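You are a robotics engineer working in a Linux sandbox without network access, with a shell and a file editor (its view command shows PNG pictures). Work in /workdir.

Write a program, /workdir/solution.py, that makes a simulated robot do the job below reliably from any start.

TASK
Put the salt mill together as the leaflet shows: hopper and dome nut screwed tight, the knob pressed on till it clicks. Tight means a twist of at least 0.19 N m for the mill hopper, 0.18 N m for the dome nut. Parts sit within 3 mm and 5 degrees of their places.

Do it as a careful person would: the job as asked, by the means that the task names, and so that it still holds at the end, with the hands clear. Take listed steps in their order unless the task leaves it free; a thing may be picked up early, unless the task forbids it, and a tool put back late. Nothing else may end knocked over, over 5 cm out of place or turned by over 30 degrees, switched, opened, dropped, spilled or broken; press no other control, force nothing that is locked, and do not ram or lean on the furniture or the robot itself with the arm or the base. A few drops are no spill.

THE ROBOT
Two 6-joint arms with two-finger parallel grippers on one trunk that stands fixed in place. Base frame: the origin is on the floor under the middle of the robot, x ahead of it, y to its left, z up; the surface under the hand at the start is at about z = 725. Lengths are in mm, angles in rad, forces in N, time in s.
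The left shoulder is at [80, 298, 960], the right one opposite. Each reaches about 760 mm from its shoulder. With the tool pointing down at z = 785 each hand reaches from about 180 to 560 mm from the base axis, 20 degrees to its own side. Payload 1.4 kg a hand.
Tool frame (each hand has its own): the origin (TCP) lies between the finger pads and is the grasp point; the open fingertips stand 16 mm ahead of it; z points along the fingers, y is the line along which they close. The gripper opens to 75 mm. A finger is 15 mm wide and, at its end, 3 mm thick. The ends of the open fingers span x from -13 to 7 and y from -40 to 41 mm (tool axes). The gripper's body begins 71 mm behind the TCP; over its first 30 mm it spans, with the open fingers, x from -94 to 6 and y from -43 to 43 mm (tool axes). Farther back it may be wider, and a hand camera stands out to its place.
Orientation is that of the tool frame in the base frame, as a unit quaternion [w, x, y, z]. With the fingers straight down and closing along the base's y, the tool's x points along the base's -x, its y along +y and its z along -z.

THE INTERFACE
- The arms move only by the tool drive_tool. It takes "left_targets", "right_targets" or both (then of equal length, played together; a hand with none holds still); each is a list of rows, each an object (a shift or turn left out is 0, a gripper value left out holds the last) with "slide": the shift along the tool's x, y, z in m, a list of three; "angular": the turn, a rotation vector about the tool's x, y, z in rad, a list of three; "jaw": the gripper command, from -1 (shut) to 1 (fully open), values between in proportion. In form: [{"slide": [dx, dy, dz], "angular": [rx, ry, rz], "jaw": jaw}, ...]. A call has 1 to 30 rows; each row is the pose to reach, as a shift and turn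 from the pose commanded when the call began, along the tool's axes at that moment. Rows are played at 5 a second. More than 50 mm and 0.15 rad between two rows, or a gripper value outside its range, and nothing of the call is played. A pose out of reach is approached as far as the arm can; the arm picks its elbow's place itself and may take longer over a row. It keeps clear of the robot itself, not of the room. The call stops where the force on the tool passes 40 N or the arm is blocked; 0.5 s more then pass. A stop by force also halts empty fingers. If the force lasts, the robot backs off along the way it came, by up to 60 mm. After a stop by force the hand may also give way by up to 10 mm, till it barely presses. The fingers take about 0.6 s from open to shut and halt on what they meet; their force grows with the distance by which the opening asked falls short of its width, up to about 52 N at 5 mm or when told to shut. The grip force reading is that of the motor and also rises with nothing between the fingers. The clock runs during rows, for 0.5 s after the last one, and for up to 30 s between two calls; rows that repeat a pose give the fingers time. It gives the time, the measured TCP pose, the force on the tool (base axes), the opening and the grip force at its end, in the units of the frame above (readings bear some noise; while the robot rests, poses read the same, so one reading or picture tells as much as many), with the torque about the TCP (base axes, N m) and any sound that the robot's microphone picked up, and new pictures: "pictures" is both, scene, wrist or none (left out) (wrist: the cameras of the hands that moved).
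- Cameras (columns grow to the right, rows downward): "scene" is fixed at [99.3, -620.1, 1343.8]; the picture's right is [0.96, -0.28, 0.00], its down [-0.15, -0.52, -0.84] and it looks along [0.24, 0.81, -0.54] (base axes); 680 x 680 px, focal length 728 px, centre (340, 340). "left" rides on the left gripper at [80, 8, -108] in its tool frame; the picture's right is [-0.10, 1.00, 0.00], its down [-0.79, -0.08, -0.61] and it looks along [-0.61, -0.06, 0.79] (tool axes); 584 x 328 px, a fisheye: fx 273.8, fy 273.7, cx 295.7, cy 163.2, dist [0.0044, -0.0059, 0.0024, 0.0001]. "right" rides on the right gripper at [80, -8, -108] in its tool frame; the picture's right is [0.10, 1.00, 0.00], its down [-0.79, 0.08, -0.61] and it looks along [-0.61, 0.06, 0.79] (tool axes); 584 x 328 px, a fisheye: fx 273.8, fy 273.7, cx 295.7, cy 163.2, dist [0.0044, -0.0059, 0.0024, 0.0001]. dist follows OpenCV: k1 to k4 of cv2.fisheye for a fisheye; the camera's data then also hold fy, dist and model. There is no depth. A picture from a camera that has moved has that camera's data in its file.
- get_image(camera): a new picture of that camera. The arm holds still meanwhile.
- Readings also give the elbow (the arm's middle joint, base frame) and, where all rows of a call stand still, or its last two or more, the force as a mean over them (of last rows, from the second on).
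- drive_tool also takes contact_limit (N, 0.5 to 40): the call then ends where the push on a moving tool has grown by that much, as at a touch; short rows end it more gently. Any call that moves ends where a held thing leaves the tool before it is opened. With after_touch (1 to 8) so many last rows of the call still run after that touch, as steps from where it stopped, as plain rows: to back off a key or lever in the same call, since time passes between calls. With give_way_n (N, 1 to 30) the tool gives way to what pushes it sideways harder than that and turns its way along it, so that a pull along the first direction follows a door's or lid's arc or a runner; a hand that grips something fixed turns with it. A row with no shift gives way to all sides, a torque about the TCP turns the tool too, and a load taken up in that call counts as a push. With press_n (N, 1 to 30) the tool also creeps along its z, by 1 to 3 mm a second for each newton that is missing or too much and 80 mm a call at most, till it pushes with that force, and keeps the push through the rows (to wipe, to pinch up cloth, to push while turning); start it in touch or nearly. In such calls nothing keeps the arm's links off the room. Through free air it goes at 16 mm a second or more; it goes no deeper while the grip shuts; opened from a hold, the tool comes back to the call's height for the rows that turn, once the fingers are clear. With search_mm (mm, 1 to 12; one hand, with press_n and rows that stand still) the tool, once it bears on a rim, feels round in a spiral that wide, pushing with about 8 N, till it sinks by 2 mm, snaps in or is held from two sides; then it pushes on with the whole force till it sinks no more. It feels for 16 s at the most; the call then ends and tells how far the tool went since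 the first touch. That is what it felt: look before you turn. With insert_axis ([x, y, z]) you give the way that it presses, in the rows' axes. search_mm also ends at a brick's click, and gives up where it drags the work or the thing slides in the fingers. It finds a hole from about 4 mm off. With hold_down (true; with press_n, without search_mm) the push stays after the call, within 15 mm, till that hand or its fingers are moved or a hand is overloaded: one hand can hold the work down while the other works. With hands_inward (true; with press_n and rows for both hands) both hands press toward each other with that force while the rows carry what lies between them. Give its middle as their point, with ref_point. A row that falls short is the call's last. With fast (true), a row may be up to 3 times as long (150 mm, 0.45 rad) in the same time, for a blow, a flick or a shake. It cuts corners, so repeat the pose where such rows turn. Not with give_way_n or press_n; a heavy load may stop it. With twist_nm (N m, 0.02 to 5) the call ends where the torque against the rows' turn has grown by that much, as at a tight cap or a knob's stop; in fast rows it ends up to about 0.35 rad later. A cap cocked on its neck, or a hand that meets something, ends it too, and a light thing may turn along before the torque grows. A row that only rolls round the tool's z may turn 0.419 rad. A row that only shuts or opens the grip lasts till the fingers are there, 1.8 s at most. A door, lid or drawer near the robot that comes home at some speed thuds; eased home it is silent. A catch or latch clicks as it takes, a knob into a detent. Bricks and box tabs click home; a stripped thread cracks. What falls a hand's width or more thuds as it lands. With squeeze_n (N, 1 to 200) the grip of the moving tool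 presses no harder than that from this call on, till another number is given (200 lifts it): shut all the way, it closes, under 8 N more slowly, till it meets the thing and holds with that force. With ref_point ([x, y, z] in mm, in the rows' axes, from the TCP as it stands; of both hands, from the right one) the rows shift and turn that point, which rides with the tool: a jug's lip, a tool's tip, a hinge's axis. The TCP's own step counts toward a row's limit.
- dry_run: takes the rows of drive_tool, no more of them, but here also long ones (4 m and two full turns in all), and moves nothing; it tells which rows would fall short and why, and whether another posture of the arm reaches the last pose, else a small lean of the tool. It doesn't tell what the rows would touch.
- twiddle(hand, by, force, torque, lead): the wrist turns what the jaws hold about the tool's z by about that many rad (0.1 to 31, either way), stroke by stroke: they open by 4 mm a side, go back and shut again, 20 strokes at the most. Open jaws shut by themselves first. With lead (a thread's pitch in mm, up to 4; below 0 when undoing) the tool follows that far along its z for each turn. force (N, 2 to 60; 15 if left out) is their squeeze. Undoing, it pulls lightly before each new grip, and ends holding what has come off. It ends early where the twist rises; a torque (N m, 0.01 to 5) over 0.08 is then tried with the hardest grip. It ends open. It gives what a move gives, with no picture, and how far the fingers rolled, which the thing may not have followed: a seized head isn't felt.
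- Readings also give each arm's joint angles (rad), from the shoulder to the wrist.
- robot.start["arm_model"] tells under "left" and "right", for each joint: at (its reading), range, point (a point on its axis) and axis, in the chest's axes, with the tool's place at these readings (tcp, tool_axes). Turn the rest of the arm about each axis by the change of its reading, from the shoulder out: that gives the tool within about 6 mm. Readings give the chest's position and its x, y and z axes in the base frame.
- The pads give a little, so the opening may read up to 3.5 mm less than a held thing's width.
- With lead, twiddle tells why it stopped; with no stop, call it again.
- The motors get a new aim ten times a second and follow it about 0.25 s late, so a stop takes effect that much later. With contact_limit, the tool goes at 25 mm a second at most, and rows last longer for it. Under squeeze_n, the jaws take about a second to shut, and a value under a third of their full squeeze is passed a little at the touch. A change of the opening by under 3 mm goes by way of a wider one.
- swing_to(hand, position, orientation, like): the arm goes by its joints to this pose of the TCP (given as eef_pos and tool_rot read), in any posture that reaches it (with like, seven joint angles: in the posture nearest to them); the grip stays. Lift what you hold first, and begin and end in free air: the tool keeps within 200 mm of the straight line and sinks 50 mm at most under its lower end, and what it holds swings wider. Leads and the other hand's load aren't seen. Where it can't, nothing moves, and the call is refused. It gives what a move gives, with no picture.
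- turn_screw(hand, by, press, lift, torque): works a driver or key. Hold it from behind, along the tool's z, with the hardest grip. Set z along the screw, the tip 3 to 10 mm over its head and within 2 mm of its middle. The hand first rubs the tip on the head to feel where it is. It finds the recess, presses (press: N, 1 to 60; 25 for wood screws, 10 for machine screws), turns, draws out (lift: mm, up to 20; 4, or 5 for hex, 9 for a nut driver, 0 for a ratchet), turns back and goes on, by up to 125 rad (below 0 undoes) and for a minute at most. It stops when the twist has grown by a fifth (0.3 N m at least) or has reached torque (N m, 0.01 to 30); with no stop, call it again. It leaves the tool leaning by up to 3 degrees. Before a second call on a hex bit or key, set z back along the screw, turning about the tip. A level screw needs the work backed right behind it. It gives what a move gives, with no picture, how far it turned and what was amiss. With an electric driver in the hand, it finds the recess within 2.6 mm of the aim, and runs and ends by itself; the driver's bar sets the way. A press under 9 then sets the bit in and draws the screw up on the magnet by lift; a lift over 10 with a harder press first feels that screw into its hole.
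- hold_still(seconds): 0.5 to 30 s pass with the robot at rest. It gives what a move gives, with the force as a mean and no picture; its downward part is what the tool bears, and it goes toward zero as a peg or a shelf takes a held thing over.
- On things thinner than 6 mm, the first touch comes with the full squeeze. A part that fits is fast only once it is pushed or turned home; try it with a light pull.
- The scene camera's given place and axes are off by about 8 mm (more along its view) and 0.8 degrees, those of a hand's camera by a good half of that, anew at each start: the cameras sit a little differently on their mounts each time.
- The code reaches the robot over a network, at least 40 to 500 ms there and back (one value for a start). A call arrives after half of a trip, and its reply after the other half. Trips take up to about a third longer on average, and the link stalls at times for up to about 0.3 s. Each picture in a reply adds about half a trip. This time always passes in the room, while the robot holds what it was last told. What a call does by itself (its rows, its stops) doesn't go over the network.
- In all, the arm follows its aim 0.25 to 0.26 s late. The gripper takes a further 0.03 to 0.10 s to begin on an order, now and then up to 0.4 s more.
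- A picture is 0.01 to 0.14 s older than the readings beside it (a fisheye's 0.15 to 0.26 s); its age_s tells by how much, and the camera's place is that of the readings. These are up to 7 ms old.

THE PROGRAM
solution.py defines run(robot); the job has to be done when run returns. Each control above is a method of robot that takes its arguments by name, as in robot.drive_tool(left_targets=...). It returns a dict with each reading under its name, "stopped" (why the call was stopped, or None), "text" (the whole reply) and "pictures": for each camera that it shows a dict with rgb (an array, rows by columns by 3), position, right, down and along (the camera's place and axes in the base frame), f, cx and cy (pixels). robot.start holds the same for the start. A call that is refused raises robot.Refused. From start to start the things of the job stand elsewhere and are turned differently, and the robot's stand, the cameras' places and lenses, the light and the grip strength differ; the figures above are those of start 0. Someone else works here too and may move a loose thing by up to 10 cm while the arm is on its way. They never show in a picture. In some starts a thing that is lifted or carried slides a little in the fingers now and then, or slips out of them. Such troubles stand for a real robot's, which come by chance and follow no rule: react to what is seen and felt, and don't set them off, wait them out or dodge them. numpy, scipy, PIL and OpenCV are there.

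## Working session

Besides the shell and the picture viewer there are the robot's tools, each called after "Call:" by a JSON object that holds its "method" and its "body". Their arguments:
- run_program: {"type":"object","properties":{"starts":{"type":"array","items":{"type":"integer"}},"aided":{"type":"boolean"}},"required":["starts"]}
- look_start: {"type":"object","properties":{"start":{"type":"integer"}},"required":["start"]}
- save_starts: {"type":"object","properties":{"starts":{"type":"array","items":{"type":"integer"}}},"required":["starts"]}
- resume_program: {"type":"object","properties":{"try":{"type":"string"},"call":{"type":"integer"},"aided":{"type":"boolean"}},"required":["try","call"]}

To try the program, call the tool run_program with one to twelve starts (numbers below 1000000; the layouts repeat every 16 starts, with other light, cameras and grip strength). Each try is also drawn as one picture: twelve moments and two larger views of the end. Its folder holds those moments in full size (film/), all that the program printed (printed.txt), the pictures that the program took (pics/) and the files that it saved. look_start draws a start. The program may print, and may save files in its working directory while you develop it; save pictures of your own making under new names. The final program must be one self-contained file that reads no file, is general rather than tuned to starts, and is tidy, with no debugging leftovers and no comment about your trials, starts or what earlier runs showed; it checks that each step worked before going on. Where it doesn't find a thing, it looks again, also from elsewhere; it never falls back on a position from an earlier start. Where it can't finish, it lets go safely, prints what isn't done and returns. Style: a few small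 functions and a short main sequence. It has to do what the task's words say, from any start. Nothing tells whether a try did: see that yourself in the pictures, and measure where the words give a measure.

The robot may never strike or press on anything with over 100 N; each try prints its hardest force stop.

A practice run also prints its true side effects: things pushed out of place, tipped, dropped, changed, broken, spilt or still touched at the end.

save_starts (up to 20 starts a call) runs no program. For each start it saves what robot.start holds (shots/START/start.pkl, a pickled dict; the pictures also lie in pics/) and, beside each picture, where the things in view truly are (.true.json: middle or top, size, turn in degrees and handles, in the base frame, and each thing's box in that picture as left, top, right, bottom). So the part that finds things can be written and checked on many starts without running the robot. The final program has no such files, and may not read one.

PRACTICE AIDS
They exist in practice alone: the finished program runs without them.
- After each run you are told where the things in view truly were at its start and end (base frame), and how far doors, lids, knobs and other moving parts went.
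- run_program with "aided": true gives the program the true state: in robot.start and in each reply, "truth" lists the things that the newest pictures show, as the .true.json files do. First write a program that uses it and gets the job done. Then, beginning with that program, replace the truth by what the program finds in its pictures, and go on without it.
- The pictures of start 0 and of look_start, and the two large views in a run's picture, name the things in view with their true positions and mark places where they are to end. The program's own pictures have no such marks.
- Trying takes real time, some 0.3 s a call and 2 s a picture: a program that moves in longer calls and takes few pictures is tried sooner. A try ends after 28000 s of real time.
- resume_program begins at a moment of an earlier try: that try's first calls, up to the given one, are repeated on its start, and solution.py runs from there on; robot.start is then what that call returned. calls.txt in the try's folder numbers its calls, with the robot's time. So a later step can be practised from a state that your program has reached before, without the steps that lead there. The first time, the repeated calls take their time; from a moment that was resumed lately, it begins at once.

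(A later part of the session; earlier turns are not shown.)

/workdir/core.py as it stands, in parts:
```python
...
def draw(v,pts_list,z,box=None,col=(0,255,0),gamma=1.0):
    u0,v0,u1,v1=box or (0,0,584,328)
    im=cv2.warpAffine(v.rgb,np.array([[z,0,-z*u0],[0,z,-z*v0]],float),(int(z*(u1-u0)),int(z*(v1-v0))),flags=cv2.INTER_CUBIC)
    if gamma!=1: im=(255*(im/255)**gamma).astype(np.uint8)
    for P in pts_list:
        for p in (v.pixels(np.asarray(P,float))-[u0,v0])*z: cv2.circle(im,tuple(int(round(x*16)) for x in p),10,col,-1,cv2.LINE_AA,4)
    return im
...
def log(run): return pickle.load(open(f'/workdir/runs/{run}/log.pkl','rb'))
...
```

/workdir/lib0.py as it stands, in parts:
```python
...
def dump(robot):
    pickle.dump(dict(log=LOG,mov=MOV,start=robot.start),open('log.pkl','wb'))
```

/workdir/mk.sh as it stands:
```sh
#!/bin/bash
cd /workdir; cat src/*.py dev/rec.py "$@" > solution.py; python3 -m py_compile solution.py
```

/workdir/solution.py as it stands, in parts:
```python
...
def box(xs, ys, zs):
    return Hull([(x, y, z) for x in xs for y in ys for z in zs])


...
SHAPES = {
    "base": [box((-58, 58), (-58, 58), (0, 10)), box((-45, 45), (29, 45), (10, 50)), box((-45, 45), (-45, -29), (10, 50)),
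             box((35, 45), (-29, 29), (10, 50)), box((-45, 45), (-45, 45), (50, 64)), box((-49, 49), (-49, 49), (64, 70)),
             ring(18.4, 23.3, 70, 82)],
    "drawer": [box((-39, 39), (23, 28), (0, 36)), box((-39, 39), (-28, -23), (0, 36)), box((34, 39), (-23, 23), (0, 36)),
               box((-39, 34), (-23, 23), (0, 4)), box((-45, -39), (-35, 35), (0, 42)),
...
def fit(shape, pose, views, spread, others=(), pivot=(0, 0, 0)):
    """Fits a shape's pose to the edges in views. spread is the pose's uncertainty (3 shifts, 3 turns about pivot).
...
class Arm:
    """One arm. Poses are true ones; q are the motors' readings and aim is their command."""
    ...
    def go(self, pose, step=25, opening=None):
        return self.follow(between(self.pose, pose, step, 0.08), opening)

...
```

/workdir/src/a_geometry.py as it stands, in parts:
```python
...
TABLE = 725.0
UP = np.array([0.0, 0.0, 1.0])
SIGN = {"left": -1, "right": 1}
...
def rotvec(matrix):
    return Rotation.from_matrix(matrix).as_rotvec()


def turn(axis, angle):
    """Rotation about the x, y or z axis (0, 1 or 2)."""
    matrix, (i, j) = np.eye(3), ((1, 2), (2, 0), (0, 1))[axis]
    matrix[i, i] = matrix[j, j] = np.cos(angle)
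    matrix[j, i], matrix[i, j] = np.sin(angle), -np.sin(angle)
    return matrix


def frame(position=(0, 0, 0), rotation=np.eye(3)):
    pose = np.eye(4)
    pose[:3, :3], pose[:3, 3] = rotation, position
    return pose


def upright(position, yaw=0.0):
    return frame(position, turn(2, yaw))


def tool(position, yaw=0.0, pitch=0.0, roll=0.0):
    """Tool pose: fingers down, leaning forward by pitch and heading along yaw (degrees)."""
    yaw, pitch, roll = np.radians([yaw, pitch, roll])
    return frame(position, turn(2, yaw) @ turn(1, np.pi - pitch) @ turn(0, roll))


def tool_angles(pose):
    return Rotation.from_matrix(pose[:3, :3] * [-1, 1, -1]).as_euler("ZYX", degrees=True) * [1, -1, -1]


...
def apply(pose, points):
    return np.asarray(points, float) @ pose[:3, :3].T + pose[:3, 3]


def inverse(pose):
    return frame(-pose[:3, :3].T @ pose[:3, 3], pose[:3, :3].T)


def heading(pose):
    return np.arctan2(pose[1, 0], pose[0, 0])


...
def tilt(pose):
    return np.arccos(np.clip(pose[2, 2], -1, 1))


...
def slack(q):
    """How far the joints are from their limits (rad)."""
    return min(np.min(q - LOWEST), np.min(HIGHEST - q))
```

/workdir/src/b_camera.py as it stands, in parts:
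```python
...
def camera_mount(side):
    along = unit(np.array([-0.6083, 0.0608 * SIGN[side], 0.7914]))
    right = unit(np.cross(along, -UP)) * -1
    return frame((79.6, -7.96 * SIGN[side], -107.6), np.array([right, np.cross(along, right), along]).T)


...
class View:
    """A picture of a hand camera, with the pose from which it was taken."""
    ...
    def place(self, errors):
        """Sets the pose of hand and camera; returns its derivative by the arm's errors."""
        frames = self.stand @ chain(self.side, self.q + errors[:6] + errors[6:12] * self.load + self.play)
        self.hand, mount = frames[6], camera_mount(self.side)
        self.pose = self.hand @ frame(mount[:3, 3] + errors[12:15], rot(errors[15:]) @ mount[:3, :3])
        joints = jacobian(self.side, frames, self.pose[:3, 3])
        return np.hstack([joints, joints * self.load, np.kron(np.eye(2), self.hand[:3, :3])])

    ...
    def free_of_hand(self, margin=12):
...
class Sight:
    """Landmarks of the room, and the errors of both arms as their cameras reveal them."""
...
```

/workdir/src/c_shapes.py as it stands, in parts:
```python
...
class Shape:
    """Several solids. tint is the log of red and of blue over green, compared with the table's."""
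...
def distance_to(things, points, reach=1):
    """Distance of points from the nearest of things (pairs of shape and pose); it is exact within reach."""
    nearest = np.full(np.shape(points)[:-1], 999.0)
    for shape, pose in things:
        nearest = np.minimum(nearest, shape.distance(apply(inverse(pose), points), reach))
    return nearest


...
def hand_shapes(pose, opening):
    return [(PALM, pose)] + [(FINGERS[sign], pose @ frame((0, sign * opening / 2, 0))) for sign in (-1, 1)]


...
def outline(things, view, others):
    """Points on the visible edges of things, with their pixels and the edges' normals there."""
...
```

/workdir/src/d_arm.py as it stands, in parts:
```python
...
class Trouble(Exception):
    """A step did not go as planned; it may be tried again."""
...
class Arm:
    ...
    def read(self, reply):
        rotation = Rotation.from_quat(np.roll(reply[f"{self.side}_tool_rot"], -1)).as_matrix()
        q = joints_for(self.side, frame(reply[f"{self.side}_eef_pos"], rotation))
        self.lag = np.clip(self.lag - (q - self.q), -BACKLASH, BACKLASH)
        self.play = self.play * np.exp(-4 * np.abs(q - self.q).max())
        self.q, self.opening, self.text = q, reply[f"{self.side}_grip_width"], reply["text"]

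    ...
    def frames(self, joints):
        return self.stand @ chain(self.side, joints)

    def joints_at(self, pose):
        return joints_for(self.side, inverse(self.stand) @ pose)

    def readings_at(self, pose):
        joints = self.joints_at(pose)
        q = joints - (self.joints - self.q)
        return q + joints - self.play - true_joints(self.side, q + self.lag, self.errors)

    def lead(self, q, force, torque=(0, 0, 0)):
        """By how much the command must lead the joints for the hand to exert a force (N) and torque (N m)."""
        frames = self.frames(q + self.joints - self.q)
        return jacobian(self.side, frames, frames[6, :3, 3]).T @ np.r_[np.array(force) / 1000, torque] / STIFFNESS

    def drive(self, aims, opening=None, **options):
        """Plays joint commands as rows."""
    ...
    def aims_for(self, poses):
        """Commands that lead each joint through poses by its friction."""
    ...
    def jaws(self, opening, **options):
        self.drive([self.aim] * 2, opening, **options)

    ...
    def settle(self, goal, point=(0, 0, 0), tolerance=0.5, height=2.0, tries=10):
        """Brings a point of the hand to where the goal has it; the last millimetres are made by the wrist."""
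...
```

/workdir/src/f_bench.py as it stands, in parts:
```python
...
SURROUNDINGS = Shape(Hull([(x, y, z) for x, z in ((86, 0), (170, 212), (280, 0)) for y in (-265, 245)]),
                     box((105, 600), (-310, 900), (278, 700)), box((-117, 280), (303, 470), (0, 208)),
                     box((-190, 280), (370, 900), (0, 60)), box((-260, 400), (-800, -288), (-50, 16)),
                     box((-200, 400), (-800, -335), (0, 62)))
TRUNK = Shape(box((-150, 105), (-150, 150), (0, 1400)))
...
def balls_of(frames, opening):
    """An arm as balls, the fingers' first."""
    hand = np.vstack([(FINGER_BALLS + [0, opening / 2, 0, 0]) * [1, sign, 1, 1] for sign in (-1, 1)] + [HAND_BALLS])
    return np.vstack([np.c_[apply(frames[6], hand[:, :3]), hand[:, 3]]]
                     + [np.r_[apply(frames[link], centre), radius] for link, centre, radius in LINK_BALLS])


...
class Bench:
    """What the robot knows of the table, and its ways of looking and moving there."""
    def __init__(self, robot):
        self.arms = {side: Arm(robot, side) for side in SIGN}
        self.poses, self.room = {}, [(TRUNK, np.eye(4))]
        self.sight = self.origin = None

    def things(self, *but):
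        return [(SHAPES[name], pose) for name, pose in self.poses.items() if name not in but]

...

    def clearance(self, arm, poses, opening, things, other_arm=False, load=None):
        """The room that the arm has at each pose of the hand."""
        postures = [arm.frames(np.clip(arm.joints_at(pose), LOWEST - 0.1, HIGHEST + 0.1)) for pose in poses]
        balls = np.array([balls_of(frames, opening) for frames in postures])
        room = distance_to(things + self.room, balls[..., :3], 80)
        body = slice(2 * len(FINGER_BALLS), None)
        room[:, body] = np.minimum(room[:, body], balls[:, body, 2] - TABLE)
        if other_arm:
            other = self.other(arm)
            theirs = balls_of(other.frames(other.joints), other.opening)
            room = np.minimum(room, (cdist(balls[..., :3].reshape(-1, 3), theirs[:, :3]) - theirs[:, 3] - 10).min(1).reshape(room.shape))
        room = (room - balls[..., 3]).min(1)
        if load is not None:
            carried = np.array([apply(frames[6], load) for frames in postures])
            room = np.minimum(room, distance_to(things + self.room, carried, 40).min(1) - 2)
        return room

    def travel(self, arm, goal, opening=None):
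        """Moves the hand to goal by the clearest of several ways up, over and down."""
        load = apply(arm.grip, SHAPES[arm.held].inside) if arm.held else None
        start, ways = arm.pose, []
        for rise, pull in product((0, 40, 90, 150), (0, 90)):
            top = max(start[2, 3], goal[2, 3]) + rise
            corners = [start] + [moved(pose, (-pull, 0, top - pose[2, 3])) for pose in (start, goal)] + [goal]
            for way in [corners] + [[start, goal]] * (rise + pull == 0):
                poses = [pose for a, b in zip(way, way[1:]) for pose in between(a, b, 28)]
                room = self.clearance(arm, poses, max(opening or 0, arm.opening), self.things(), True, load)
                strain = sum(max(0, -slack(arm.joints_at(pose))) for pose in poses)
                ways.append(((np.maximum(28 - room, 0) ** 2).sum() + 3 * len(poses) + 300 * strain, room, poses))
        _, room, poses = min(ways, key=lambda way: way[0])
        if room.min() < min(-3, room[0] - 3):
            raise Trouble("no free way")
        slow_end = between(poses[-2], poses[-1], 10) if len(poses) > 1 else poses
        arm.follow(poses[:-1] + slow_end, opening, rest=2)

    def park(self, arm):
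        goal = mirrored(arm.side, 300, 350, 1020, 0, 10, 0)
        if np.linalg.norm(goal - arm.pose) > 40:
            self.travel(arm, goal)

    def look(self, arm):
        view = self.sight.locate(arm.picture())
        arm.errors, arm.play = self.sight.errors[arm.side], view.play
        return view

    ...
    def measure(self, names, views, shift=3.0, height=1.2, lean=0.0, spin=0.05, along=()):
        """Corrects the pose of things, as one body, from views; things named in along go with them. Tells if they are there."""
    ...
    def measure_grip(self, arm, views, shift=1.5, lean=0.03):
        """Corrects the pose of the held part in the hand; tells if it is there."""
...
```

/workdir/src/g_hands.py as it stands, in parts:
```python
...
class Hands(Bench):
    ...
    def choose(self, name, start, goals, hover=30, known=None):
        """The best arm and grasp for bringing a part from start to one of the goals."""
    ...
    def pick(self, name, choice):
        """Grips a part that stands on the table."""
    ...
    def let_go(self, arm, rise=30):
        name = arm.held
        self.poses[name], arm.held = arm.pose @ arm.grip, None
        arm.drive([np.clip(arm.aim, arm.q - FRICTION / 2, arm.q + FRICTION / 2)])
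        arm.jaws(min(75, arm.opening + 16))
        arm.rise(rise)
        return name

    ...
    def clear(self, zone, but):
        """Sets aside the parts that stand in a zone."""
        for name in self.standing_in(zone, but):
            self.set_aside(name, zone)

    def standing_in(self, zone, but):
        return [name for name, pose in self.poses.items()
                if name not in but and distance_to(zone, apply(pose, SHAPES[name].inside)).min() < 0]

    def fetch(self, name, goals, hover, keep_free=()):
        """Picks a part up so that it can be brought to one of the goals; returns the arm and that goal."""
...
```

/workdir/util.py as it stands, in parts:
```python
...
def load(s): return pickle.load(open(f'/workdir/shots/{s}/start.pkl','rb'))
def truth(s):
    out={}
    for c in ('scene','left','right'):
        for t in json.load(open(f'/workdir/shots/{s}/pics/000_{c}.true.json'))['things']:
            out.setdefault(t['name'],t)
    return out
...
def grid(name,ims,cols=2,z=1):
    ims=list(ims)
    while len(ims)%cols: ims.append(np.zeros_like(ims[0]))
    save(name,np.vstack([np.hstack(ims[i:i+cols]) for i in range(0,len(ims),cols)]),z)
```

```bash
cd /workdir; cat > src/h_steps.py <<'E'


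# ---------------------------------------------------------------- putting the mill together

# For each stacked part, the heights of its foot over the base's: coming in, being aligned, and seated.
Fit = namedtuple("Fit", "over entry seat")
FITS = {
    "burr ring": Fit(100, 85, 70),
    "spindle": Fit(106, 84, 60),
    "hopper": Fit(195, 86, 78),
    "lid": Fit(197, 184, 120),
    "collar": Fit(197, 184, 147),
    "crank": Fit(197, 184, 156),
    "dome nut": Fit(197, 184, 170),
    "knob": Fit(194, 179, 165),
}
DRAWER_HOME = frame((-6, 0, 10))
CORRIDOR = Shape(box((-175, -58), (-52, 52), (0, 100)))
ELBOW_ROOM = Shape(box((-95, 80), (-85, 85), (0, 100)))
MILL_WEIGHT = 11.0


class Assembly(Hands):
    """The steps of the leaflet."""

    def watch(self, arm, hands, point):
        """Puts the other camera where it sees a point from the side, clear of arm with its hand at any of hands."""
        watcher, options = self.other(arm), []
        busy = np.vstack([balls_of(arm.frames(arm.joints_at(hand)), arm.opening + 16) for hand in hands])
        for away, bearing, rise, aside, pitch in product((150, 180, 215), range(-110, 111, 15), (0.4, 0.7), (-42, -25, 0, 25, 42), (15, 32)):
            pose = tool((0, 0, 0), bearing + aside, pitch)
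            eye = point + turn(2, np.radians(bearing)) @ [-away, 0, away * rise]
            pose[:3, 3] = eye - apply(pose, camera_mount(watcher.side)[:3, 3])
            sight = (point - eye) @ (pose @ camera_mount(watcher.side))[:3, :3]
            across = abs(np.sin(np.radians(bearing - tool_angles(hands[0])[0])))
            if -0.45 < sight[1] / sight[2] < (0.25 if abs(aside) > 30 else 0.0):
                options.append((np.hypot(1, rise) * away / (across + 0.05), eye, pose))
        for _, eye, pose in sorted(options, key=lambda option: option[0]):
            if (slack(watcher.joints_at(pose)) > 0.12 and self.clearance(watcher, [pose], 0, self.things(), busy)[0] > 18
                    and distance_to(hand_shapes(hands[0], arm.opening), np.linspace(eye, point, 20)[:-5]).min() > 0):
                self.travel(watcher, pose, 0)
                return [watcher]
        return []

    def align(self, arm, anchor, place, watchers=(), point=(0, 0, 0), tolerance=0.45):
        """Brings the held part, by sight, to a place given in the frame of an anchor part; returns the hand's pose there."""
        for _ in range(4):
            views = [self.look(eye) for eye in (arm, *watchers)]
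            self.locate_mill(anchor, views)
            if not self.measure_grip(arm, views):
                raise Trouble(f"the {arm.held} is not seen in the hand")
            goal = place(self.poses[anchor])
            miss = apply(goal, point) - apply(arm.pose @ arm.grip, point)
            self.note("align", [arm.held], miss, rotvec(goal[:3, :3] @ (arm.pose @ arm.grip)[:3, :3].T))
            if np.hypot(*miss[:2]) < 1.3 * tolerance and abs(miss[2]) < 2 and tilt(arm.pose @ arm.grip) < 0.035:
                break
            arm.settle(goal @ inverse(arm.grip), apply(arm.grip, point), tolerance, 1.5)
        return goal @ inverse(arm.grip)

    def locate_mill(self, anchor, views):
        if not self.measure(self.built, views, 2.0, 1.0, spin=0.02):
            raise Trouble("the mill is not where it stood")
        if anchor != "base":
            self.measure([anchor], views, 0.8, 0.4, 0.01, 0.05)

    def insert_drawer(self):
        corridor = [(CORRIDOR, self.poses["base"])]
        self.clear(corridor, ("base", "drawer"))
        at = lambda x, z=12: lambda base: base @ frame((x, 0, z))
        arm, _ = self.fetch("drawer", [at(-100)(self.poses["base"])], 30, corridor)
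        self.travel(arm, at(-106, 22)(self.poses["base"]) @ inverse(arm.grip))
        arm.go(at(-92, 13)(self.poses["base"]) @ inverse(arm.grip), 5)
        self.align(arm, "base", at(-90), point=(39, 0, 0))
        depth = lambda: (inverse(self.poses["base"]) @ arm.pose @ arm.grip)[0, 3]
        for sway in (0, 1.5, -1.5, 3, -3, 5, -5):
            arm.go(self.poses["base"] @ frame((max(depth(), -88) + 12, sway, 12)) @ inverse(arm.grip), 3)
            self.note("depth", ["drawer"], depth(), sway)
            if depth() > -81:
                break
        else:
            raise Trouble("the drawer does not enter its bay")
        arm.go(at(-44, 11)(self.poses["base"]) @ inverse(arm.grip), 5)
        self.note("depth", ["drawer"], depth(), 0)
        self.let_go(arm, 45)
        self.poses["drawer"] = at((inverse(self.poses["base"]) @ self.poses["drawer"])[0, 3], 10)(self.poses["base"])
        self.built.append("drawer")

    def drawer_gap(self, arm):
        """How far the drawer stands out, by sight."""
        views = [self.look(arm)]
        self.measure(["base"], views, 2, 0.5, spin=0.02, along=self.built)
        motion, quality = fit([(SHAPES["drawer"], self.poses["drawer"])], views, np.r_[4, 0.3, 0.2, 0, 0, 0.003],
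                              self.things("drawer"), self.poses["drawer"][:3, 3], self.poses["base"][:3, :3])
        self.poses["drawer"] = motion @ self.poses["drawer"]
        self.note("drawer", ["drawer"], views, motion, quality)
        return (inverse(self.poses["base"] @ DRAWER_HOME) @ self.poses["drawer"])[0, 3] * -1

    def shut_drawer(self):
        """Pushes the drawer home by its knob."""
        behind = lambda gap, up=0: self.poses["base"] @ DRAWER_HOME @ tool((-67 - gap, 0, 19 + up), 0, 32) @ frame(-FINGERTIP)
        gap = -(inverse(self.poses["base"] @ DRAWER_HOME) @ self.poses["drawer"])[0, 3]
        arm = max(self.arms.values(), key=lambda arm: slack(arm.joints_at(behind(gap))))
        self.park(self.other(arm))
        for _ in range(3):
            self.travel(arm, behind(gap + 14, 40), 60)
            gap = self.drawer_gap(arm)
            if gap < 1.2:
                return
            arm.jaws(0)
            arm.go(behind(gap + 12), 10)
            arm.go(behind(6), 5)
            arm.go(behind(-2), 2, force=self.poses["base"][:3, 0] * 1.5)
            self.note("pushed", ["drawer"], (inverse(behind(0)) @ arm.pose)[:3, 3])
            self.poses["drawer"], gap = self.poses["base"] @ DRAWER_HOME, 0
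            arm.go(behind(14), 6)
        raise Trouble("the drawer does not go home")

    def draw_near(self):
        """Slides the base, with most of its weight on the hand, to where both arms can work above it."""
        start, options = self.poses["base"], []
        for x, y in product(min(self.origin[0] - 40, 460) - np.array([0, 15]), range(-45, 46, 15)):
            way = [upright(spot) for spot in np.linspace(start[:3, 3], (x, y, TABLE), 6)]
            zone = [(ELBOW_ROOM, pose) for pose in way[1:]]
            names = self.standing_in(zone, self.built)
            options.append((len(names) + 50 * ("spindle rest" in names) + abs(y) / 30 + np.linalg.norm(way[-1] - start) / 100, zone))
        zone = min(options, key=lambda option: option[0])[1]
        self.clear(zone, self.built + ["spindle rest", "spindle"])
        goal, drawer = zone[-1][1], inverse(self.poses["base"]) @ self.poses["drawer"]
        choice = self.choose("base", self.poses["base"], [goal])
        if choice.arm is None:
            raise Trouble("the base is out of reach")
        arm = choice.arm
        self.pick("base", choice)
        hand = arm.pose
        for share in (0.25, 0.5, 0.75, 1):
            arm.drive([arm.aims_for([hand])[0] * 0 + arm.readings_at(hand) + arm.lead(arm.q, share * MILL_WEIGHT * UP)] * 2)
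        self.note("lifted", ["base"], arm.pose[:3, 3] - hand[:3, 3])
        arm.go(goal @ inverse(arm.grip), 6, force=MILL_WEIGHT * UP)
        self.note("slid", ["base"], (arm.pose @ arm.grip)[:3, 3] - goal[:3, 3], tilt(arm.pose @ arm.grip))
        rest = arm.readings_at(upright((*(arm.pose @ arm.grip)[:2, 3], TABLE)) @ inverse(arm.grip))
        arm.drive(list(np.linspace(arm.aim, rest, 9)[1:]) + [rest])
        self.let_go(arm, 45)
        self.poses["base"] = upright((*self.poses["base"][:2, 3], TABLE), heading(self.poses["base"]))
        self.poses["drawer"] = self.poses["base"] @ drawer
        self.measure(self.built, [self.look(arm)], 4)
E
python3 - <<'E'
import re
p='/workdir/src/f_bench.py'; s=open(p).read()
s=s.replace('''    def clearance(self, arm, poses, opening, things, other_arm=False, load=None):''','''    def clearance(self, arm, poses, opening, things, theirs=None, load=None):''')
s=s.replace('''        if other_arm:
            other = self.other(arm)
            theirs = balls_of(other.frames(other.joints), other.opening)
            room''','''        if theirs is not None:
            room''')
s=s.replace('''        start, ways = arm.pose, []
''','''        start, other, ways = arm.pose, self.other(arm), []
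        theirs = balls_of(other.frames(other.joints), other.opening)
''')
s=s.replace("self.things(), True, load)","self.things(), theirs, load)")
s=s.replace("        self.sight = self.origin = None\n","        self.sight, self.origin, self.built = None, None, [\"base\"]\n")
open(p,'w').write(s)
E
cat > dev/rec.py <<'E'


import pickle, time, os, sys, traceback, glob, json
np.set_printoptions(precision=1, suppress=True, linewidth=200)
NAMES={'base':'salt mill base','drawer':'mill drawer','burr ring':'burr ring','spindle':'mill spindle','spindle rest':'spindle rest','hopper':'mill hopper','lid':'hopper lid','collar':'thrust collar','crank':'mill crank','dome nut':'dome nut','knob':'crank knob'}
class Rec:
    def __init__(s, robot):
        s.robot=robot; s.start=robot.start; s.Refused=robot.Refused; s.n=0; s.t=0; s.truth={}; s.log=open('log.pkl','wb'); s.last=robot.start; s.t0=time.time(); s.state={}
        s.see(robot.start)
    def see(s,r):
        s.t=r.get('time_s',s.t); s.last=r
        for t in r.get('truth') or []: s.truth[t['name']]=t
    def __getattr__(s,name):
        f=getattr(s.robot,name)
        def call(**kw):
            r=f(**kw); s.see(r); s.n+=1
            s.put(dict(kind='call',n=s.n,name=name,kw=kw,reply={k:v for k,v in r.items() if k!='pictures'}))
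            if r.get('stopped'): print('   [%d] stopped: %s'%(s.n,r['stopped']))
            for line in r.get('text','').split('\n'):
                if 'sound' in line.lower() or 'heard' in line.lower(): print('   [%d] %s'%(s.n,line[:150]))
            return r
        return call
    def put(s,x): pickle.dump(x,s.log); s.log.flush()
def key_of(r): return [round(r['time_s'],1)]+[round(x,1) for side in SIGN for x in r[side+'_eef_pos']]
def slim(v): return {k:x for k,x in v.__dict__.items() if k not in ('tones','words','spots','free')}
def say(*a): print('[%d %.0fs]'%(REC.n,REC.t),*a,flush=True)
def tr(name):
    t=REC.truth.get(NAMES[name]); return 'true(%s y%s t%s z%s)'%(t['centre'][:2],t['yaw'],t['tilt'],t['foot_top_z'][0]) if t else ''
def note(self,tag,names,*rest):
    if tag in('measure','grip','drawer'):
        views,motion,q=rest
        arm=self.arms[views[0].side]
        poses={n:(views[0].hand@arm.grip if tag=='grip' else self.poses[n]) for n in names}
        p=poses[names[0]]; new=p if tag=='drawer' else motion@p
        REC.put(dict(kind='fit',n=REC.n,tag=tag,names=names,views=[slim(v) for v in views],poses=poses,motion=motion if tag!='drawer' else np.eye(4),q=q,all=dict(self.poses),truth=dict(REC.truth)))
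        say('  ',tag,names[0],len(names),'q%.2f'%q,'d',apply(motion,p[:3,3])-p[:3,3],'r',np.degrees(rotvec(motion[:3,:3])),'at',new[:3,3],'%.0f'%np.degrees(heading(new)),'sup',[v.support for v in views],tr(names[0]))
    else: say('  ',tag,names,*[np.round(x,3 if np.abs(x).max()<0.2 else 1).tolist() for x in rest])
Bench.note=note
def checkpoint(b,label,step=None):
    REC.hold_still(seconds=0.5)
    d={k:v for k,v in b.__dict__.items() if k not in('arms','sight','room')}
    d=dict(bench=d,sight=b.sight.__dict__,arms={s:{k:v for k,v in a.__dict__.items() if k!='robot'} for s,a in b.arms.items()},n=REC.n,truth=REC.truth,step=step)
    pickle.dump(d,open('ck_%d.pkl'%REC.n,'wb')); json.dump(key_of(REC.last),open('ck_%d.key'%REC.n,'w'))
    say('CHECKPOINT',label,'call',REC.n,'real %.0f cpu %.0f'%(time.time()-REC.t0,time.process_time()))
def restore(robot):
    if robot.start['time_s']<1: return Assembly(robot),0
    key=np.array(key_of(robot.start))
    dist,f=min((np.abs(np.array(json.load(open(f)))-key).max(),f) for f in glob.glob('/workdir/runs/*/ck_*.key'))
    d=pickle.load(open(f[:-3]+'pkl','rb')); REC.n=d['n']; REC.truth=d['truth']; say('restored',f,dist)
    b=Assembly.__new__(Assembly); b.__dict__.update(d['bench']); b.sight=Sight.__new__(Sight); b.sight.__dict__.update(d['sight']); b.arms={}
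    b.room=[(TRUNK,np.eye(4)),(SURROUNDINGS,frame((*b.origin,TABLE)))]
    for s,x in d['arms'].items():
        a=b.arms[s]=Arm.__new__(Arm); a.__dict__.update(x); a.robot=robot
    return b,d['step']
def run(robot):
    global REC
    REC=Rec(robot)
    try: main(REC)
    except Exception: traceback.print_exc(file=sys.stdout)
    say('END real %.0f cpu %.0f'%(time.time()-REC.t0,time.process_time()))
E
cat > dev/x2.py <<'E'
def main(robot):
    b,k=restore(robot)
    steps=['survey','insert_drawer','shut_drawer','draw_near']
    for i in range(k,len(steps)):
        getattr(b,steps[i])()
        if i==0:
            for n,p in b.poses.items(): say(n,p[:3,3],'%.0f'%np.degrees(heading(p)),tr(n))
        checkpoint(b,steps[i],i+1)
E
./mk.sh dev/x2.py; python3 -c "
import pickle
D=pickle.load(open('runs/009_start0/log.pkl','rb'))
print(D['calls'][5][2]['text']); print(D['calls'][5][2].keys())
for c in D['calls']:
    if c[0]=='get_image': print(c[2].keys(), c[2]['text']); break
"; sed -i 's/\[a-y\]_/[a-y]_/' core.py; python3 t2.py 2>&1 | head -3
```

```text
taken
dict_keys(['stopped', 'text', 'taken', 'truth', 'pictures'])
dict_keys(['stopped', 'text', 'taken', 'truth', 'pictures']) taken
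0 [450.  55.] drawer - base r0(45>45,p20) burr l1(-15>-45,p20) spin l0(0>-45,p20) hopp l1(-30>-60,p27) lid r1(45>75,p27) coll r0(60>45,p20) cran r10(93>110,p41) dome r2(120>45,p20) knob r2(0>30,p34) 3s
1 [550. -45.] drawer r6(104>0,p27) base r0(30>30,p20) burr l1(0>-45,p20) spin l0(0>-45,p27) hopp l1(0>-45,p34) lid l0(-30>-45,p20) coll r0(-30>30,p20) cran r0(-12>70,p20) dome l0(-60>-45,p20) knob - 2s
2 [600.   5.] drawer l1(7>0,p27) base l1(-30>-30,p34) burr l1(-15>-30,p20) spin l0(0>-30,p20) hopp r10(0>45,p41) lid r0(15>45,p27) coll r5(90>45,p41) cran l9(-7>-110,p41) dome l0(-15>-30,p20) knob r0(0>30,p20) 2s
```

```bash
cd /workdir; python3 -c "
import pickle
D=pickle.load(open('runs/009_start0/log.pkl','rb'))
for c in D['calls']:
    if c[0]=='drive_tool': print(c[2].keys(), c[2]['text']); break
"; python3 -m pyflakes solution.py 2>&1 | head
```

```text
dict_keys(['stopped', 'text', 'time_s', 'left_eef_pos', 'left_tool_rot', 'left_force', 'left_torque', 'left_grip_width', 'left_grasp_force', 'left_joint angles', 'left_elbow', 'right_eef_pos', 'right_tool_rot', 'right_force', 'right_torque', 'right_grip_width', 'right_grasp_force', 'right_joint angles', 'right_elbow', "left joints allow a turn about the tool's z of", 'chest position', 'chest axes', 'truth', 'pictures']) time_s: 3.9
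left_eef_pos: [299.1, 350.0, 1011.3]
left_tool_rot: [0.088, -0.004, 0.996, 0.0]
left_force: [4.3, 0.6, 3.2]
left_torque: [0.05, 0.09, 0.03]
left_grip_width: 75.2
left_grasp_force: 0.0
left_joint angles: [-0.197, -0.094, 0.0, 1.775, 1.288, 1.536, -0.185]
left_elbow: [54.5, 296.7, 1224.7]
right_eef_pos: [258.8, -75.4, 1015.3]
right_tool_rot: [-0.004, -0.009, 1.0, 0.004]
right_force: [0.5, 0.7, 0.2]
right_torque: [-0.02, 0.0, 0.0]
right_grip_width: 75.1
right_grasp_force: 0.0
right_joint angles: [0.742, 0.237, 0.0, 1.421, 1.484, 1.559, 0.726]
right_elbow: [121.9, -242.8, 1217.6]
left joints allow a turn about the tool's z of: [1.92, -2.443]
chest position: [-0.1, 0.0, 960.1]
chest axes: [[1.0, 0.0, 0.0], [0.0, 1.0, 0.0], [0.0, 0.0, 1.0]]
python3.13: No module named pyflakes
```

Call:
{"method": "run_program", "body": {"starts": [0,1,2,3], "aided": true}}

```text
start 0: the program ran to its end; ended at 90 s after 40 calls; force stops 0; side effects: none; picture: runs/010_start0/film.png
truly, at the start (base frame, mm): mill drawer middle [287.0, 265.0, 746.0], turned -164.0 degrees; burr ring middle [379.0, 165.0, 735.0], turned -90.0 degrees; mill spindle middle [386.0, 281.0, 791.0], turned -80.0 degrees; hopper lid middle [465.0, -87.0, 737.0], turned -145.0 degrees; thrust collar middle [266.0, -101.0, 729.0], turned 71.0 degrees; mill crank middle [382.0, -79.0, 735.0], turned -107.0 degrees; mill hopper middle [303.0, 149.0, 752.0], turned 112.0 degrees; dome nut middle [294.0, 32.0, 735.0], turned -20.0 degrees; crank knob middle [505.0, -179.0, 742.0], turned -73.0 degrees; ale bottle middle [365.0, 390.0, 828.0], turned -104.0 degrees; ale bottle middle [470.0, 390.0, 828.0], turned -95.0 degrees; spindle rest middle [386.0, 281.0, 733.0], turned -80.0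 degrees; ale bottle middle [365.0, 490.0, 828.0], turned -82.0 degrees; ale bottle middle [470.0, 490.0, 828.0], turned -70.0 degrees; handle end cap middle [280.0, 445.0, 734.0], turned -90.0 degrees; salt mill base middle [450.0, 55.0, 766.0], turned -90.0 degrees
truly, at the end (base frame, mm): mill drawer middle [287.0, 265.0, 746.0], turned -164.0 degrees; burr ring middle [379.0, 165.0, 735.0], turned -90.0 degrees; mill spindle middle [386.0, 281.0, 791.0], turned -80.0 degrees; hopper lid middle [465.0, -87.0, 737.0], turned -145.0 degrees; thrust collar middle [266.0, -101.0, 729.0], turned 71.0 degrees; mill crank middle [382.0, -79.0, 735.0], turned -107.0 degrees; mill hopper middle [303.0, 149.0, 752.0], turned 112.0 degrees; dome nut middle [294.0, 32.0, 735.0], turned -20.0 degrees; crank knob middle [505.0, -179.0, 742.0], turned -73.0 degrees; ale bottle middle [365.0, 390.0, 828.0], turned -104.0 degrees; ale bottle middle [365.0, 490.0, 828.0], turned -82.0 degrees; ale bottle middle [470.0, 390.0, 828.0], turned -95.0 degrees; salt mill base middle [450.0, 55.0, 766.0], turned -90.0 degrees; handle end cap middle [280.0, 445.0, 734.0], turned -90.0 degrees; spindle rest middle [386.0, 281.0, 733.0], turned -80.0 degrees; ale bottle middle [470.0, 490.0, 828.0], turned -70.0 degrees
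Traceback (most recent call last):
  File "solution.py", line 1321, in run
    try: main(REC)
         ~~~~^^^^^
  File "solution.py", line 1328, in main
    getattr(b,steps[i])()
    ~~~~~~~~~~~~~~~~~~~^^
  File "solution.py", line 918, in survey
    views += self.pictures_from(CLOSER_LOOKS, self.origin)
             ~~~~~~~~~~~~~~~~~~^^^^^^^^^^^^^^^^^^^^^^^^^^^
  File "solution.py", line 884, in pictures_from
    self.travel(arm, mirrored(arm.side, *look, origin), 75)
    ~~~~~~~~~~~^^^^^^^^^^^^^^^^^^^^^^^^^^^^^^^^^^^^^^^^^^^^
  File "solution.py", line 865, in travel
    raise Trouble("no free way")
<run_path>.Trouble: no free way
[40 90s] END real 142 cpu 13

start 1: the program ran to its end; ended at 171 s after 68 calls; force stops 0; side effects: none; picture: runs/010_start1/film.png
truly, at the start (base frame, mm): mill drawer middle [468.0, 88.0, 746.0], turned 14.0 degrees; burr ring middle [552.0, 51.0, 735.0], turned -93.0 degrees; mill spindle middle [568.0, 190.0, 791.0], turned -101.0 degrees; hopper lid middle [365.0, 41.0, 737.0], turned 8.0 degrees; thrust collar middle [461.0, -284.0, 729.0], turned 138.0 degrees; mill crank middle [453.0, -217.0, 735.0], turned -172.0 degrees; mill hopper middle [373.0, 249.0, 752.0], turned -93.0 degrees; dome nut middle [354.0, -151.0, 735.0], turned 80.0 degrees; crank knob middle [424.0, -43.0, 742.0], turned 160.0 degrees; ale bottle middle [465.0, 290.0, 828.0], turned -104.0 degrees; handle end cap middle [380.0, 345.0, 734.0], turned -90.0 degrees; ale bottle middle [465.0, 390.0, 828.0], turned -82.0 degrees; ale bottle middle [570.0, 290.0, 828.0], turned -95.0 degrees; spindle rest middle [568.0, 190.0, 733.0], turned -101.0 degrees; salt mill base middle [550.0, -45.0, 766.0], turned -90.0 degrees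; ale bottle middle [570.0, 390.0, 828.0], turned -70.0 degrees
truly, at the end (base frame, mm): mill drawer middle [454.0, 95.0, 746.0], turned 1.0 degrees; burr ring middle [552.0, 51.0, 735.0], turned -93.0 degrees; mill spindle middle [568.0, 190.0, 791.0], turned -101.0 degrees; hopper lid middle [365.0, 41.0, 737.0], turned 8.0 degrees; thrust collar middle [461.0, -284.0, 729.0], turned 138.0 degrees; mill crank middle [453.0, -217.0, 735.0], turned -172.0 degrees; mill hopper middle [373.0, 249.0, 752.0], turned -93.0 degrees; dome nut middle [354.0, -151.0, 735.0], turned 80.0 degrees; crank knob middle [424.0, -43.0, 742.0], turned 160.0 degrees; spindle rest middle [568.0, 190.0, 733.0], turned -101.0 degrees; salt mill base middle [550.0, -45.0, 766.0], turned -90.0 degrees; ale bottle middle [465.0, 290.0, 828.0], turned -104.0 degrees; ale bottle middle [570.0, 290.0, 828.0], turned -95.0 degrees; handle end cap middle [380.0, 345.0, 734.0], turned -90.0 degrees; leaflet middle [730.0, -20.0, 830.0], turned -91.0 degrees; ale bottle middle [465.0, 390.0, 828.0], turned -82.0 degrees
.0 t0 z725.0)
[50 112s] burr ring [560.1  43.7 724.6] -0 true([552.0, 51.0] y-93.0 t0 z725.0)
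[50 112s] collar [ 464.3 -289.7  724. ] 0 true([461.0, -284.0] y138.0 t0 z725.0)
[50 112s] crank [ 490.6 -218.7  725.7] -173 true([453.0, -217.0] y-172.0 t0 z725.0)
[50 112s] spindle rest [578.4 182.2 724.7] 78 true([568.0, 190.0] y-101.0 t0 z725.0)
[50 112s] spindle [579.2 182.4 731.5] 78 true([568.0, 190.0] y-101.0 t0 z731.0)
[50 112s] dome nut [ 359.  -155.5  724.9] -0 true([354.0, -151.0] y80.0 t0 z725.0)
[51 139s] CHECKPOINT survey call 51 real 236 cpu 40
[54 151s]    measure drawer 1 q0.57 d [-1.  -0.3  0.3] r [ 0.   0.  -0.3] at [472.8  93.9 725.2] 103 sup [86] true([468.0, 88.0] y14.0 t0 z725.0)
[60 159s]    grip drawer 1 q0.49 d [ 0.4 -0.5  0.8] r [ 0.5 -0.1 -0. ] at [472.7  93.8 724.8] 103 sup [72] true([468.0, 88.0] y14.0 t0 z725.0)
[67 170s]    measure drawer 1 q0.54 d [ 1.9 -0.4 -0. ] r [ 0.  -0.   0.2] at [463.  100.4 725. ] 90 sup [84] true([454.0, 95.0] y1.0 t0 z725.0)
Traceback (most recent call last):
  File "solution.py", line 1321, in run
    try: main(REC)
         ~~~~^^^^^
  File "solution.py", line 1328, in main
    getattr(b,steps[i])()
    ~~~~~~~~~~~~~~~~~~~^^
  File "solution.py", line 1188, in insert_drawer
    arm, _ = self.fetch("drawer", [at(-100)(self.poses["base"])], 30, corridor)
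             ~~~~~~~~~~^^^^^^^^^^^^^^^^^^^^^^^^^^^^^^^^^^^^^^^^^^^^^^^^^^^^^^^^
  File "solution.py", line 1116, in fetch
    self.pick(name, choice)
    ~~~~~~~~~^^^^^^^^^^^^^^
  File "solution.py", line 1047, in pick
    self.park(self.other(arm))
    ~~~~~~~~~^^^^^^^^^^^^^^^^^
  File "solution.py", line 872, in park
    self.travel(arm, goal)
    ~~~~~~~~~~~^^^^^^^^^^^
  File "solution.py", line 867, in travel
    arm.follow(poses[:-1] + slow_end, opening, rest=2)
    ~~~~~~~~~~^^^^^^^^^^^^^^^^^^^^^^^^^^^^^^^^^^^^^^^^
  File "solution.py", line 682, in follow
    self.drive(self.smoothed(aims + aims[-1:] * rest), opening)
    ~~~~~~~~~~^^^^^^^^^^^^^^^^^^^^^^^^^^^^^^^^^^^^^^^^^^^^^^^^^
  File "solution.py", line 654, in drive
    reply = self.robot.drive_tool(**{f"{self.side}_targets": rows}, **options)
  File "solution.py", line 1279, in call
    r=f(**kw); s.see(r); s.n+=1
Refused: row 8 steps farther than a row can; nothing moved
[67 170s] END real 280 cpu 42

start 2: the program ran to its end; ended at 179 s after 72 calls; force stops 0; side effects: none; picture: runs/010_start2/film.png
truly, at the start (base frame, mm): mill drawer middle [452.0, 102.0, 746.0], turned -83.0 degrees; burr ring middle [579.0, 133.0, 735.0], turned -91.0 degrees; mill spindle middle [609.0, 238.0, 791.0], turned -102.0 degrees; hopper lid middle [620.0, -117.0, 737.0], turned -18.0 degrees; thrust collar middle [441.0, -67.0, 729.0], turned 90.0 degrees; mill crank middle [522.0, -156.0, 735.0], turned 13.0 degrees; mill hopper middle [399.0, 5.0, 752.0], turned 120.0 degrees; dome nut middle [508.0, 209.0, 735.0], turned 42.0 degrees; crank knob middle [417.0, -143.0, 742.0], turned -131.0 degrees; handle end cap middle [430.0, 395.0, 734.0], turned -90.0 degrees; ale bottle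 middle [515.0, 440.0, 828.0], turned -82.0 degrees; ale bottle middle [515.0, 340.0, 828.0], turned -104.0 degrees; salt mill base middle [600.0, 5.0, 766.0], turned -90.0 degrees; ale bottle middle [620.0, 440.0, 828.0], turned -70.0 degrees; caddy base middle [565.0, 615.0, 736.0], turned -90.0 degrees; ale bottle middle [620.0, 340.0, 828.0], turned -95.0 degrees
truly, at the end (base frame, mm): mill drawer middle [429.0, 20.0, 746.0], turned -87.0 degrees; burr ring middle [579.0, 133.0, 735.0], turned -91.0 degrees; mill spindle middle [609.0, 238.0, 791.0], turned -102.0 degrees; hopper lid middle [620.0, -117.0, 737.0], turned -18.0 degrees; thrust collar middle [441.0, -67.0, 729.0], turned 90.0 degrees; mill crank middle [522.0, -156.0, 735.0], turned 13.0 degrees; mill hopper middle [420.0, 235.0, 752.0], turned 151.0 degrees; dome nut middle [508.0, 209.0, 735.0], turned 42.0 degrees; crank knob middle [417.0, -143.0, 742.0], turned -131.0 degrees; salt mill base middle [600.0, 5.0, 766.0], turned -90.0 degrees; spindle rest middle [609.0, 238.0, 733.0], turned -102.0 degrees; ale bottle middle [515.0, 340.0, 828.0], turned -104.0 degrees; handle end cap middle [430.0, 395.0, 734.0], turned -90.0 degrees; ale bottle middle [620.0, 340.0, 828.0], turned -95.0 degrees; ale bottle middle [515.0, 440.0, 828.0], turned -82.0 degrees; leaflet middle [792.0, 33.0, 829.0], turned -94.0 degrees
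[50 108s] base [594.7  16.  726. ] 1 true([600.0, 5.0] y-90.0 t0 z725.0)
[50 108s] hopper [393.8  11.7 724.5] -0 true([399.0, 5.0] y120.0 t0 z725.0)
[50 108s] drawer [456.4 111.7 725.2] 8 true([452.0, 102.0] y-83.0 t0 z725.0)
[50 108s] lid [ 616.4 -105.3  724.1] -0 true([620.0, -117.0] y-18.0 t0 z725.0)
[50 108s] burr ring [570.1 143.3 724.8] -0 true([579.0, 133.0] y-91.0 t0 z725.0)
[50 108s] collar [436.9 -59.4 724.2] -0 true([441.0, -67.0] y90.0 t0 z725.0)
[50 108s] crank [ 486.4 -154.4  725.5] 13 true([522.0, -156.0] y13.0 t0 z725.0)
[50 108s] spindle rest [597.5 248.7 725. ] 79 true([609.0, 238.0] y-102.0 t0 z725.0)
[50 108s] spindle [597.9 248.7 732. ] 79 true([609.0, 238.0] y-102.0 t0 z731.0)
[50 108s] dome nut [497.4 217.9 725.1] -0 true([508.0, 209.0] y42.0 t0 z725.0)
[50 108s] knob [ 415.  -135.8  725.6] 0 true([417.0, -143.0] y-131.0 t0 z725.0)
[51 139s] CHECKPOINT survey call 51 real 237 cpu 45
[54 149s]    measure hopper 1 q0.70 d [-0.  -1.2 -0.6] r [-0. -0.  0.] at [393.8  10.6 723.9] 0 sup [104] true([399.0, 5.0] y120.0 t0 z725.0)
[63 160s]    grip hopper 1 q0.69 d [ 0.7 -0.3  1.7] r [-0.7  0.   0. ] at [395.1  10.4 724.1] -0 sup [87] true([400.0, 6.0] y120.0 t0 z725.0)
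[70 173s]    measure hopper 1 q0.69 d [ 2.3  0.1 -0.3] r [-0. -0.  0.] at [408.4 240.3 724.7] 0 sup [14] true([420.0, 235.0] y151.0 t0 z725.0)
[72 178s]    measure drawer 1 q0.08 d [-2.5 -0.9 -0.8] r [ 0.   0.  -1.8] at [453.9 110.8 724.4] 7 sup [38] true([429.0, 20.0] y-87.0 t0 z725.0)
Traceback (most recent call last):
  File "solution.py", line 1321, in run
    try: main(REC)
         ~~~~^^^^^
  File "solution.py", line 1328, in main
    getattr(b,steps[i])()
    ~~~~~~~~~~~~~~~~~~~^^
  File "solution.py", line 1188, in insert_drawer
    arm, _ = self.fetch("drawer", [at(-100)(self.poses["base"])], 30, corridor)
             ~~~~~~~~~~^^^^^^^^^^^^^^^^^^^^^^^^^^^^^^^^^^^^^^^^^^^^^^^^^^^^^^^^
  File "solution.py", line 1116, in fetch
    self.pick(name, choice)
    ~~~~~~~~~^^^^^^^^^^^^^^
  File "solution.py", line 1050, in pick
    self.search(name)
    ~~~~~~~~~~~^^^^^^
  File "solution.py", line 1042, in search
    raise Trouble(f"the {name} was not found")
<run_path>.Trouble: the drawer was not found
[72 178s] END real 289 cpu 48

start 3: the program ran to its end; ended at 236 s after 109 calls; force stops 0; side effects: mill drawer is still touched; picture: runs/010_start3/film.png
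truly, at the start (base frame, mm): mill drawer middle [377.0, 130.0, 746.0], turned -90.0 degrees; burr ring middle [521.0, 164.0, 735.0], turned -93.0 degrees; mill spindle middle [442.0, 223.0, 791.0], turned -79.0 degrees; hopper lid middle [363.0, -94.0, 737.0], turned -114.0 degrees; thrust collar middle [537.0, -201.0, 729.0], turned -24.0 degrees; mill crank middle [426.0, -209.0, 735.0], turned 19.0 degrees; mill hopper middle [354.0, 215.0, 752.0], turned 5.0 degrees; dome nut middle [304.0, 60.0, 735.0], turned -65.0 degrees; crank knob middle [326.0, -189.0, 742.0], turned -23.0 degrees; ale bottle middle [415.0, 440.0, 828.0], turned -82.0 degrees; handle end cap middle [330.0, 395.0, 734.0], turned -90.0 degrees; ale bottle middle [415.0, 340.0, 828.0], turned -104.0 degrees; ale bottle middle [520.0, 440.0, 828.0], turned -70.0 degrees; ale bottle middle [520.0, 340.0, 828.0], turned -95.0 degrees; caddy base middle [465.0, 615.0, 736.0], turned -90.0 degrees; salt mill base middle [500.0, 5.0, 766.0], turned -90.0 degrees
truly, at the end (base frame, mm): mill drawer middle [404.0, 4.0, 760.0], turned -92.0 degrees; burr ring middle [521.0, 164.0, 735.0], turned -93.0 degrees; mill spindle middle [442.0, 223.0, 791.0], turned -79.0 degrees; hopper lid middle [363.0, -94.0, 737.0], turned -114.0 degrees; thrust collar middle [537.0, -201.0, 729.0], turned -24.0 degrees; mill crank middle [426.0, -209.0, 735.0], turned 19.0 degrees; mill hopper middle [354.0, 215.0, 752.0], turned 5.0 degrees; dome nut middle [304.0, 60.0, 735.0], turned -65.0 degrees; crank knob middle [326.0, -189.0, 742.0], turned -23.0 degrees; salt mill base middle [500.0, 5.0, 766.0], turned -90.0 degrees; spindle rest middle [442.0, 223.0, 733.0], turned -79.0 degrees; leaflet middle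 [676.0, -2.0, 830.0], turned -92.0 degrees; ale bottle middle [415.0, 340.0, 828.0], turned -104.0 degrees; ale bottle middle [520.0, 340.0, 828.0], turned -95.0 degrees; handle end cap middle [330.0, 395.0, 734.0], turned -90.0 degrees; linen tray middle [598.0, -487.0, 762.0], turned -90.0 degrees
0 117s] knob [ 315.3 -196.5  725.5] -0 true([326.0, -189.0] y-23.0 t0 z725.0)
[51 144s] CHECKPOINT survey call 51 real 235 cpu 38
[54 154s]    measure drawer 1 q0.61 d [-1.   0.4 -0. ] r [-0. -0. -0.] at [384.4 122.5 725.1] -1 sup [29] true([377.0, 130.0] y-90.0 t0 z725.0)
[58 160s]    grip drawer 1 q0.47 d [2.2 0.7 0.7] r [ 0.2 -0.3 -0. ] at [386.4 121.5 724.4] -1 sup [16] true([378.0, 129.0] y-90.0 t0 z725.0)
[62 168s]    measure base 1 q0.56 d [ 1.7 -0.6 -0.5] r [-0.  -0.  -0.1] at [495.6  -6.1 725.8] -1 sup [9] true([500.0, 5.0] y-90.0 t0 z725.0)
[62 168s]    grip drawer 1 q0.48 d [ 0.7 -0.1  1.4] r [-0.4 -1.8  0.1] at [400.4  -4.3 737.9] -2 sup [9] true([394.0, 5.0] y-91.0 t1 z737.0)
[62 168s]    align ['drawer'] [5.5, 0.8, -2.2] [0.003, 0.028, 0.005]
[70 178s]    measure base 1 q0.69 d [-1.2  0.3 -0.4] r [ 0.  -0.   0.2] at [494.4  -5.8 725.3] -1 sup [4] true([500.0, 5.0] y-90.0 t0 z725.0)
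[70 178s]    grip drawer 1 q0.52 d [ 0.6 -0.1  0.1] r [ 0.1 -0.3  0.1] at [407.2  -3.  738.7] -1 sup [4] true([401.0, 5.0] y-90.0 t3 z737.0)
[70 178s]    align ['drawer'] [-2.8, -0.8, -2.0] [0.002, -0.007, 0.002]
[81 192s]    measure base 1 q0.70 d [ 0.  -0.5  0.1] r [-0.  -0.   0.3] at [494.4  -6.3 725.4] -1 sup [4] true([500.0, 5.0] y-90.0 t0 z725.0)
[81 192s]    grip drawer 1 q0.48 d [-0.4  0.  -0. ] r [-0.1  0.1 -0.1] at [406.3  -4.3 738.3] -1 sup [4] true([401.0, 5.0] y-90.0 t2 z737.0)
[81 192s]    align ['drawer'] [-1.9, -0.3, -2.1] [0.007, 0.0, 0.003]
[92 207s]    measure base 1 q0.60 d [1.4 0.1 0.2] r [-0.  -0.  -1.1] at [495.8  -6.2 725.7] -2 sup [8] true([500.0, 5.0] y-90.0 t0 z725.0)
[92 207s]    grip drawer 1 q0.50 d [-0.2  0.  -0.1] r [-0.2  0.1 -0.1] at [405.7  -5.9 738.3] -1 sup [8] true([401.0, 2.0] y-90.0 t1 z737.0)
[92 207s]    align ['drawer'] [0.3, 2.3, -1.8] [0.004, 0.007, -0.017]
[103 223s]    depth ['drawer'] -86.0 0
[104 225s]    depth ['drawer'] -85.2 1.5
[105 227s]    depth ['drawer'] -85.1 -1.5
[106 229s]    depth ['drawer'] -85.5 3
[107 231s]    depth ['drawer'] -85.3 -3
[108 234s]    depth ['drawer'] -84.9 5
[109 236s]    depth ['drawer'] -85.5 -5
Traceback (most recent call last):
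  File "solution.py", line 1321, in run
    try: main(REC)
         ~~~~^^^^^
  File "solution.py", line 1328, in main
    getattr(b,steps[i])()
    ~~~~~~~~~~~~~~~~~~~^^
  File "solution.py", line 1199, in insert_drawer
    raise Trouble("the drawer does not enter its bay")
<run_path>.Trouble: the drawer does not enter its bay
[109 236s] END real 395 cpu 43
```

```bash
cd /workdir; cat >> core.py <<'E'
def entries(run):
    out=[]; f=open(f'/workdir/runs/{run}/log.pkl','rb')
    while True:
        try: out.append(pickle.load(f))
        except EOFError: return out
def fat(d):
    v=View.__new__(View); v.__dict__.update(d); v.tones=cv2.GaussianBlur(np.sqrt(v.rgb.astype(np.float32)+10),(0,0),0.6); v.free=v.free_of_hand(); return v
def show_fit(e,k=0,z=1.2,box=None,gamma=0.7,only=None):
    v=fat(e['views'][k]); th=[(SHAPES[n],e['motion']@p) for n,p in e['poses'].items()]
    oth=[(SHAPES[n],p) for n,p in e['all'].items() if n not in e['poses']]
    P,px,_=outline(th,v,oth)
    if box=='auto' and len(P):
        c=(px.max(0)+px.min(0))/2; r=(px.max(0)-px.min(0)).max()/2*1.25+6; z0=z; z=z0/2/r
        return cv2.resize(draw(v,[P],z,(c[0]-r,c[1]-r,c[0]+r,c[1]+r),gamma=gamma),(z0,z0))
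    if box=='auto': return np.zeros((z,z,3),np.uint8)
    return draw(v,[P],z,box,gamma=gamma)
def fits(run,tag=None): return [e for e in entries(run) if e['kind']=='fit' and tag in(None,e['tag'])]
E
python3 -c "
from core import *
F=fits('010_start3')
grid('a',[show_fit(F[i]) for i in (0,1,2,3,8,9)])
"; cat runs/010_start1/printed.txt | head -14
```

```text
[50 112s] base [557.5 -52.4 725.9] -1 true([550.0, -45.0] y-90.0 t0 z725.0)
[50 112s] hopper [384.4 244.8 724.8] -0 true([373.0, 249.0] y-93.0 t0 z725.0)
[50 112s] drawer [473.9  94.1 724.9] 103 true([468.0, 88.0] y14.0 t0 z725.0)
[50 112s] lid [372.2  36.4 725.5] 0 true([365.0, 41.0] y8.0 t0 z725.0)
[50 112s] burr ring [560.1  43.7 724.6] -0 true([552.0, 51.0] y-93.0 t0 z725.0)
[50 112s] collar [ 464.3 -289.7  724. ] 0 true([461.0, -284.0] y138.0 t0 z725.0)
[50 112s] crank [ 490.6 -218.7  725.7] -173 true([453.0, -217.0] y-172.0 t0 z725.0)
[50 112s] spindle rest [578.4 182.2 724.7] 78 true([568.0, 190.0] y-101.0 t0 z725.0)
[50 112s] spindle [579.2 182.4 731.5] 78 true([568.0, 190.0] y-101.0 t0 z731.0)
[50 112s] dome nut [ 359.  -155.5  724.9] -0 true([354.0, -151.0] y80.0 t0 z725.0)
[51 139s] CHECKPOINT survey call 51 real 236 cpu 40
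[54 151s]    measure drawer 1 q0.57 d [-1.  -0.3  0.3] r [ 0.   0.  -0.3] at [472.8  93.9 725.2] 103 sup [86] true([468.0, 88.0] y14.0 t0 z725.0)
[60 159s]    grip drawer 1 q0.49 d [ 0.4 -0.5  0.8] r [ 0.5 -0.1 -0. ] at [472.7  93.8 724.8] 103 sup [72] true([468.0, 88.0] y14.0 t0 z725.0)
[67 170s]    measure drawer 1 q0.54 d [ 1.9 -0.4 -0. ] r [ 0.  -0.   0.2] at [463.  100.4 725. ] 90 sup [84] true([454.0, 95.0] y1.0 t0 z725.0)
```

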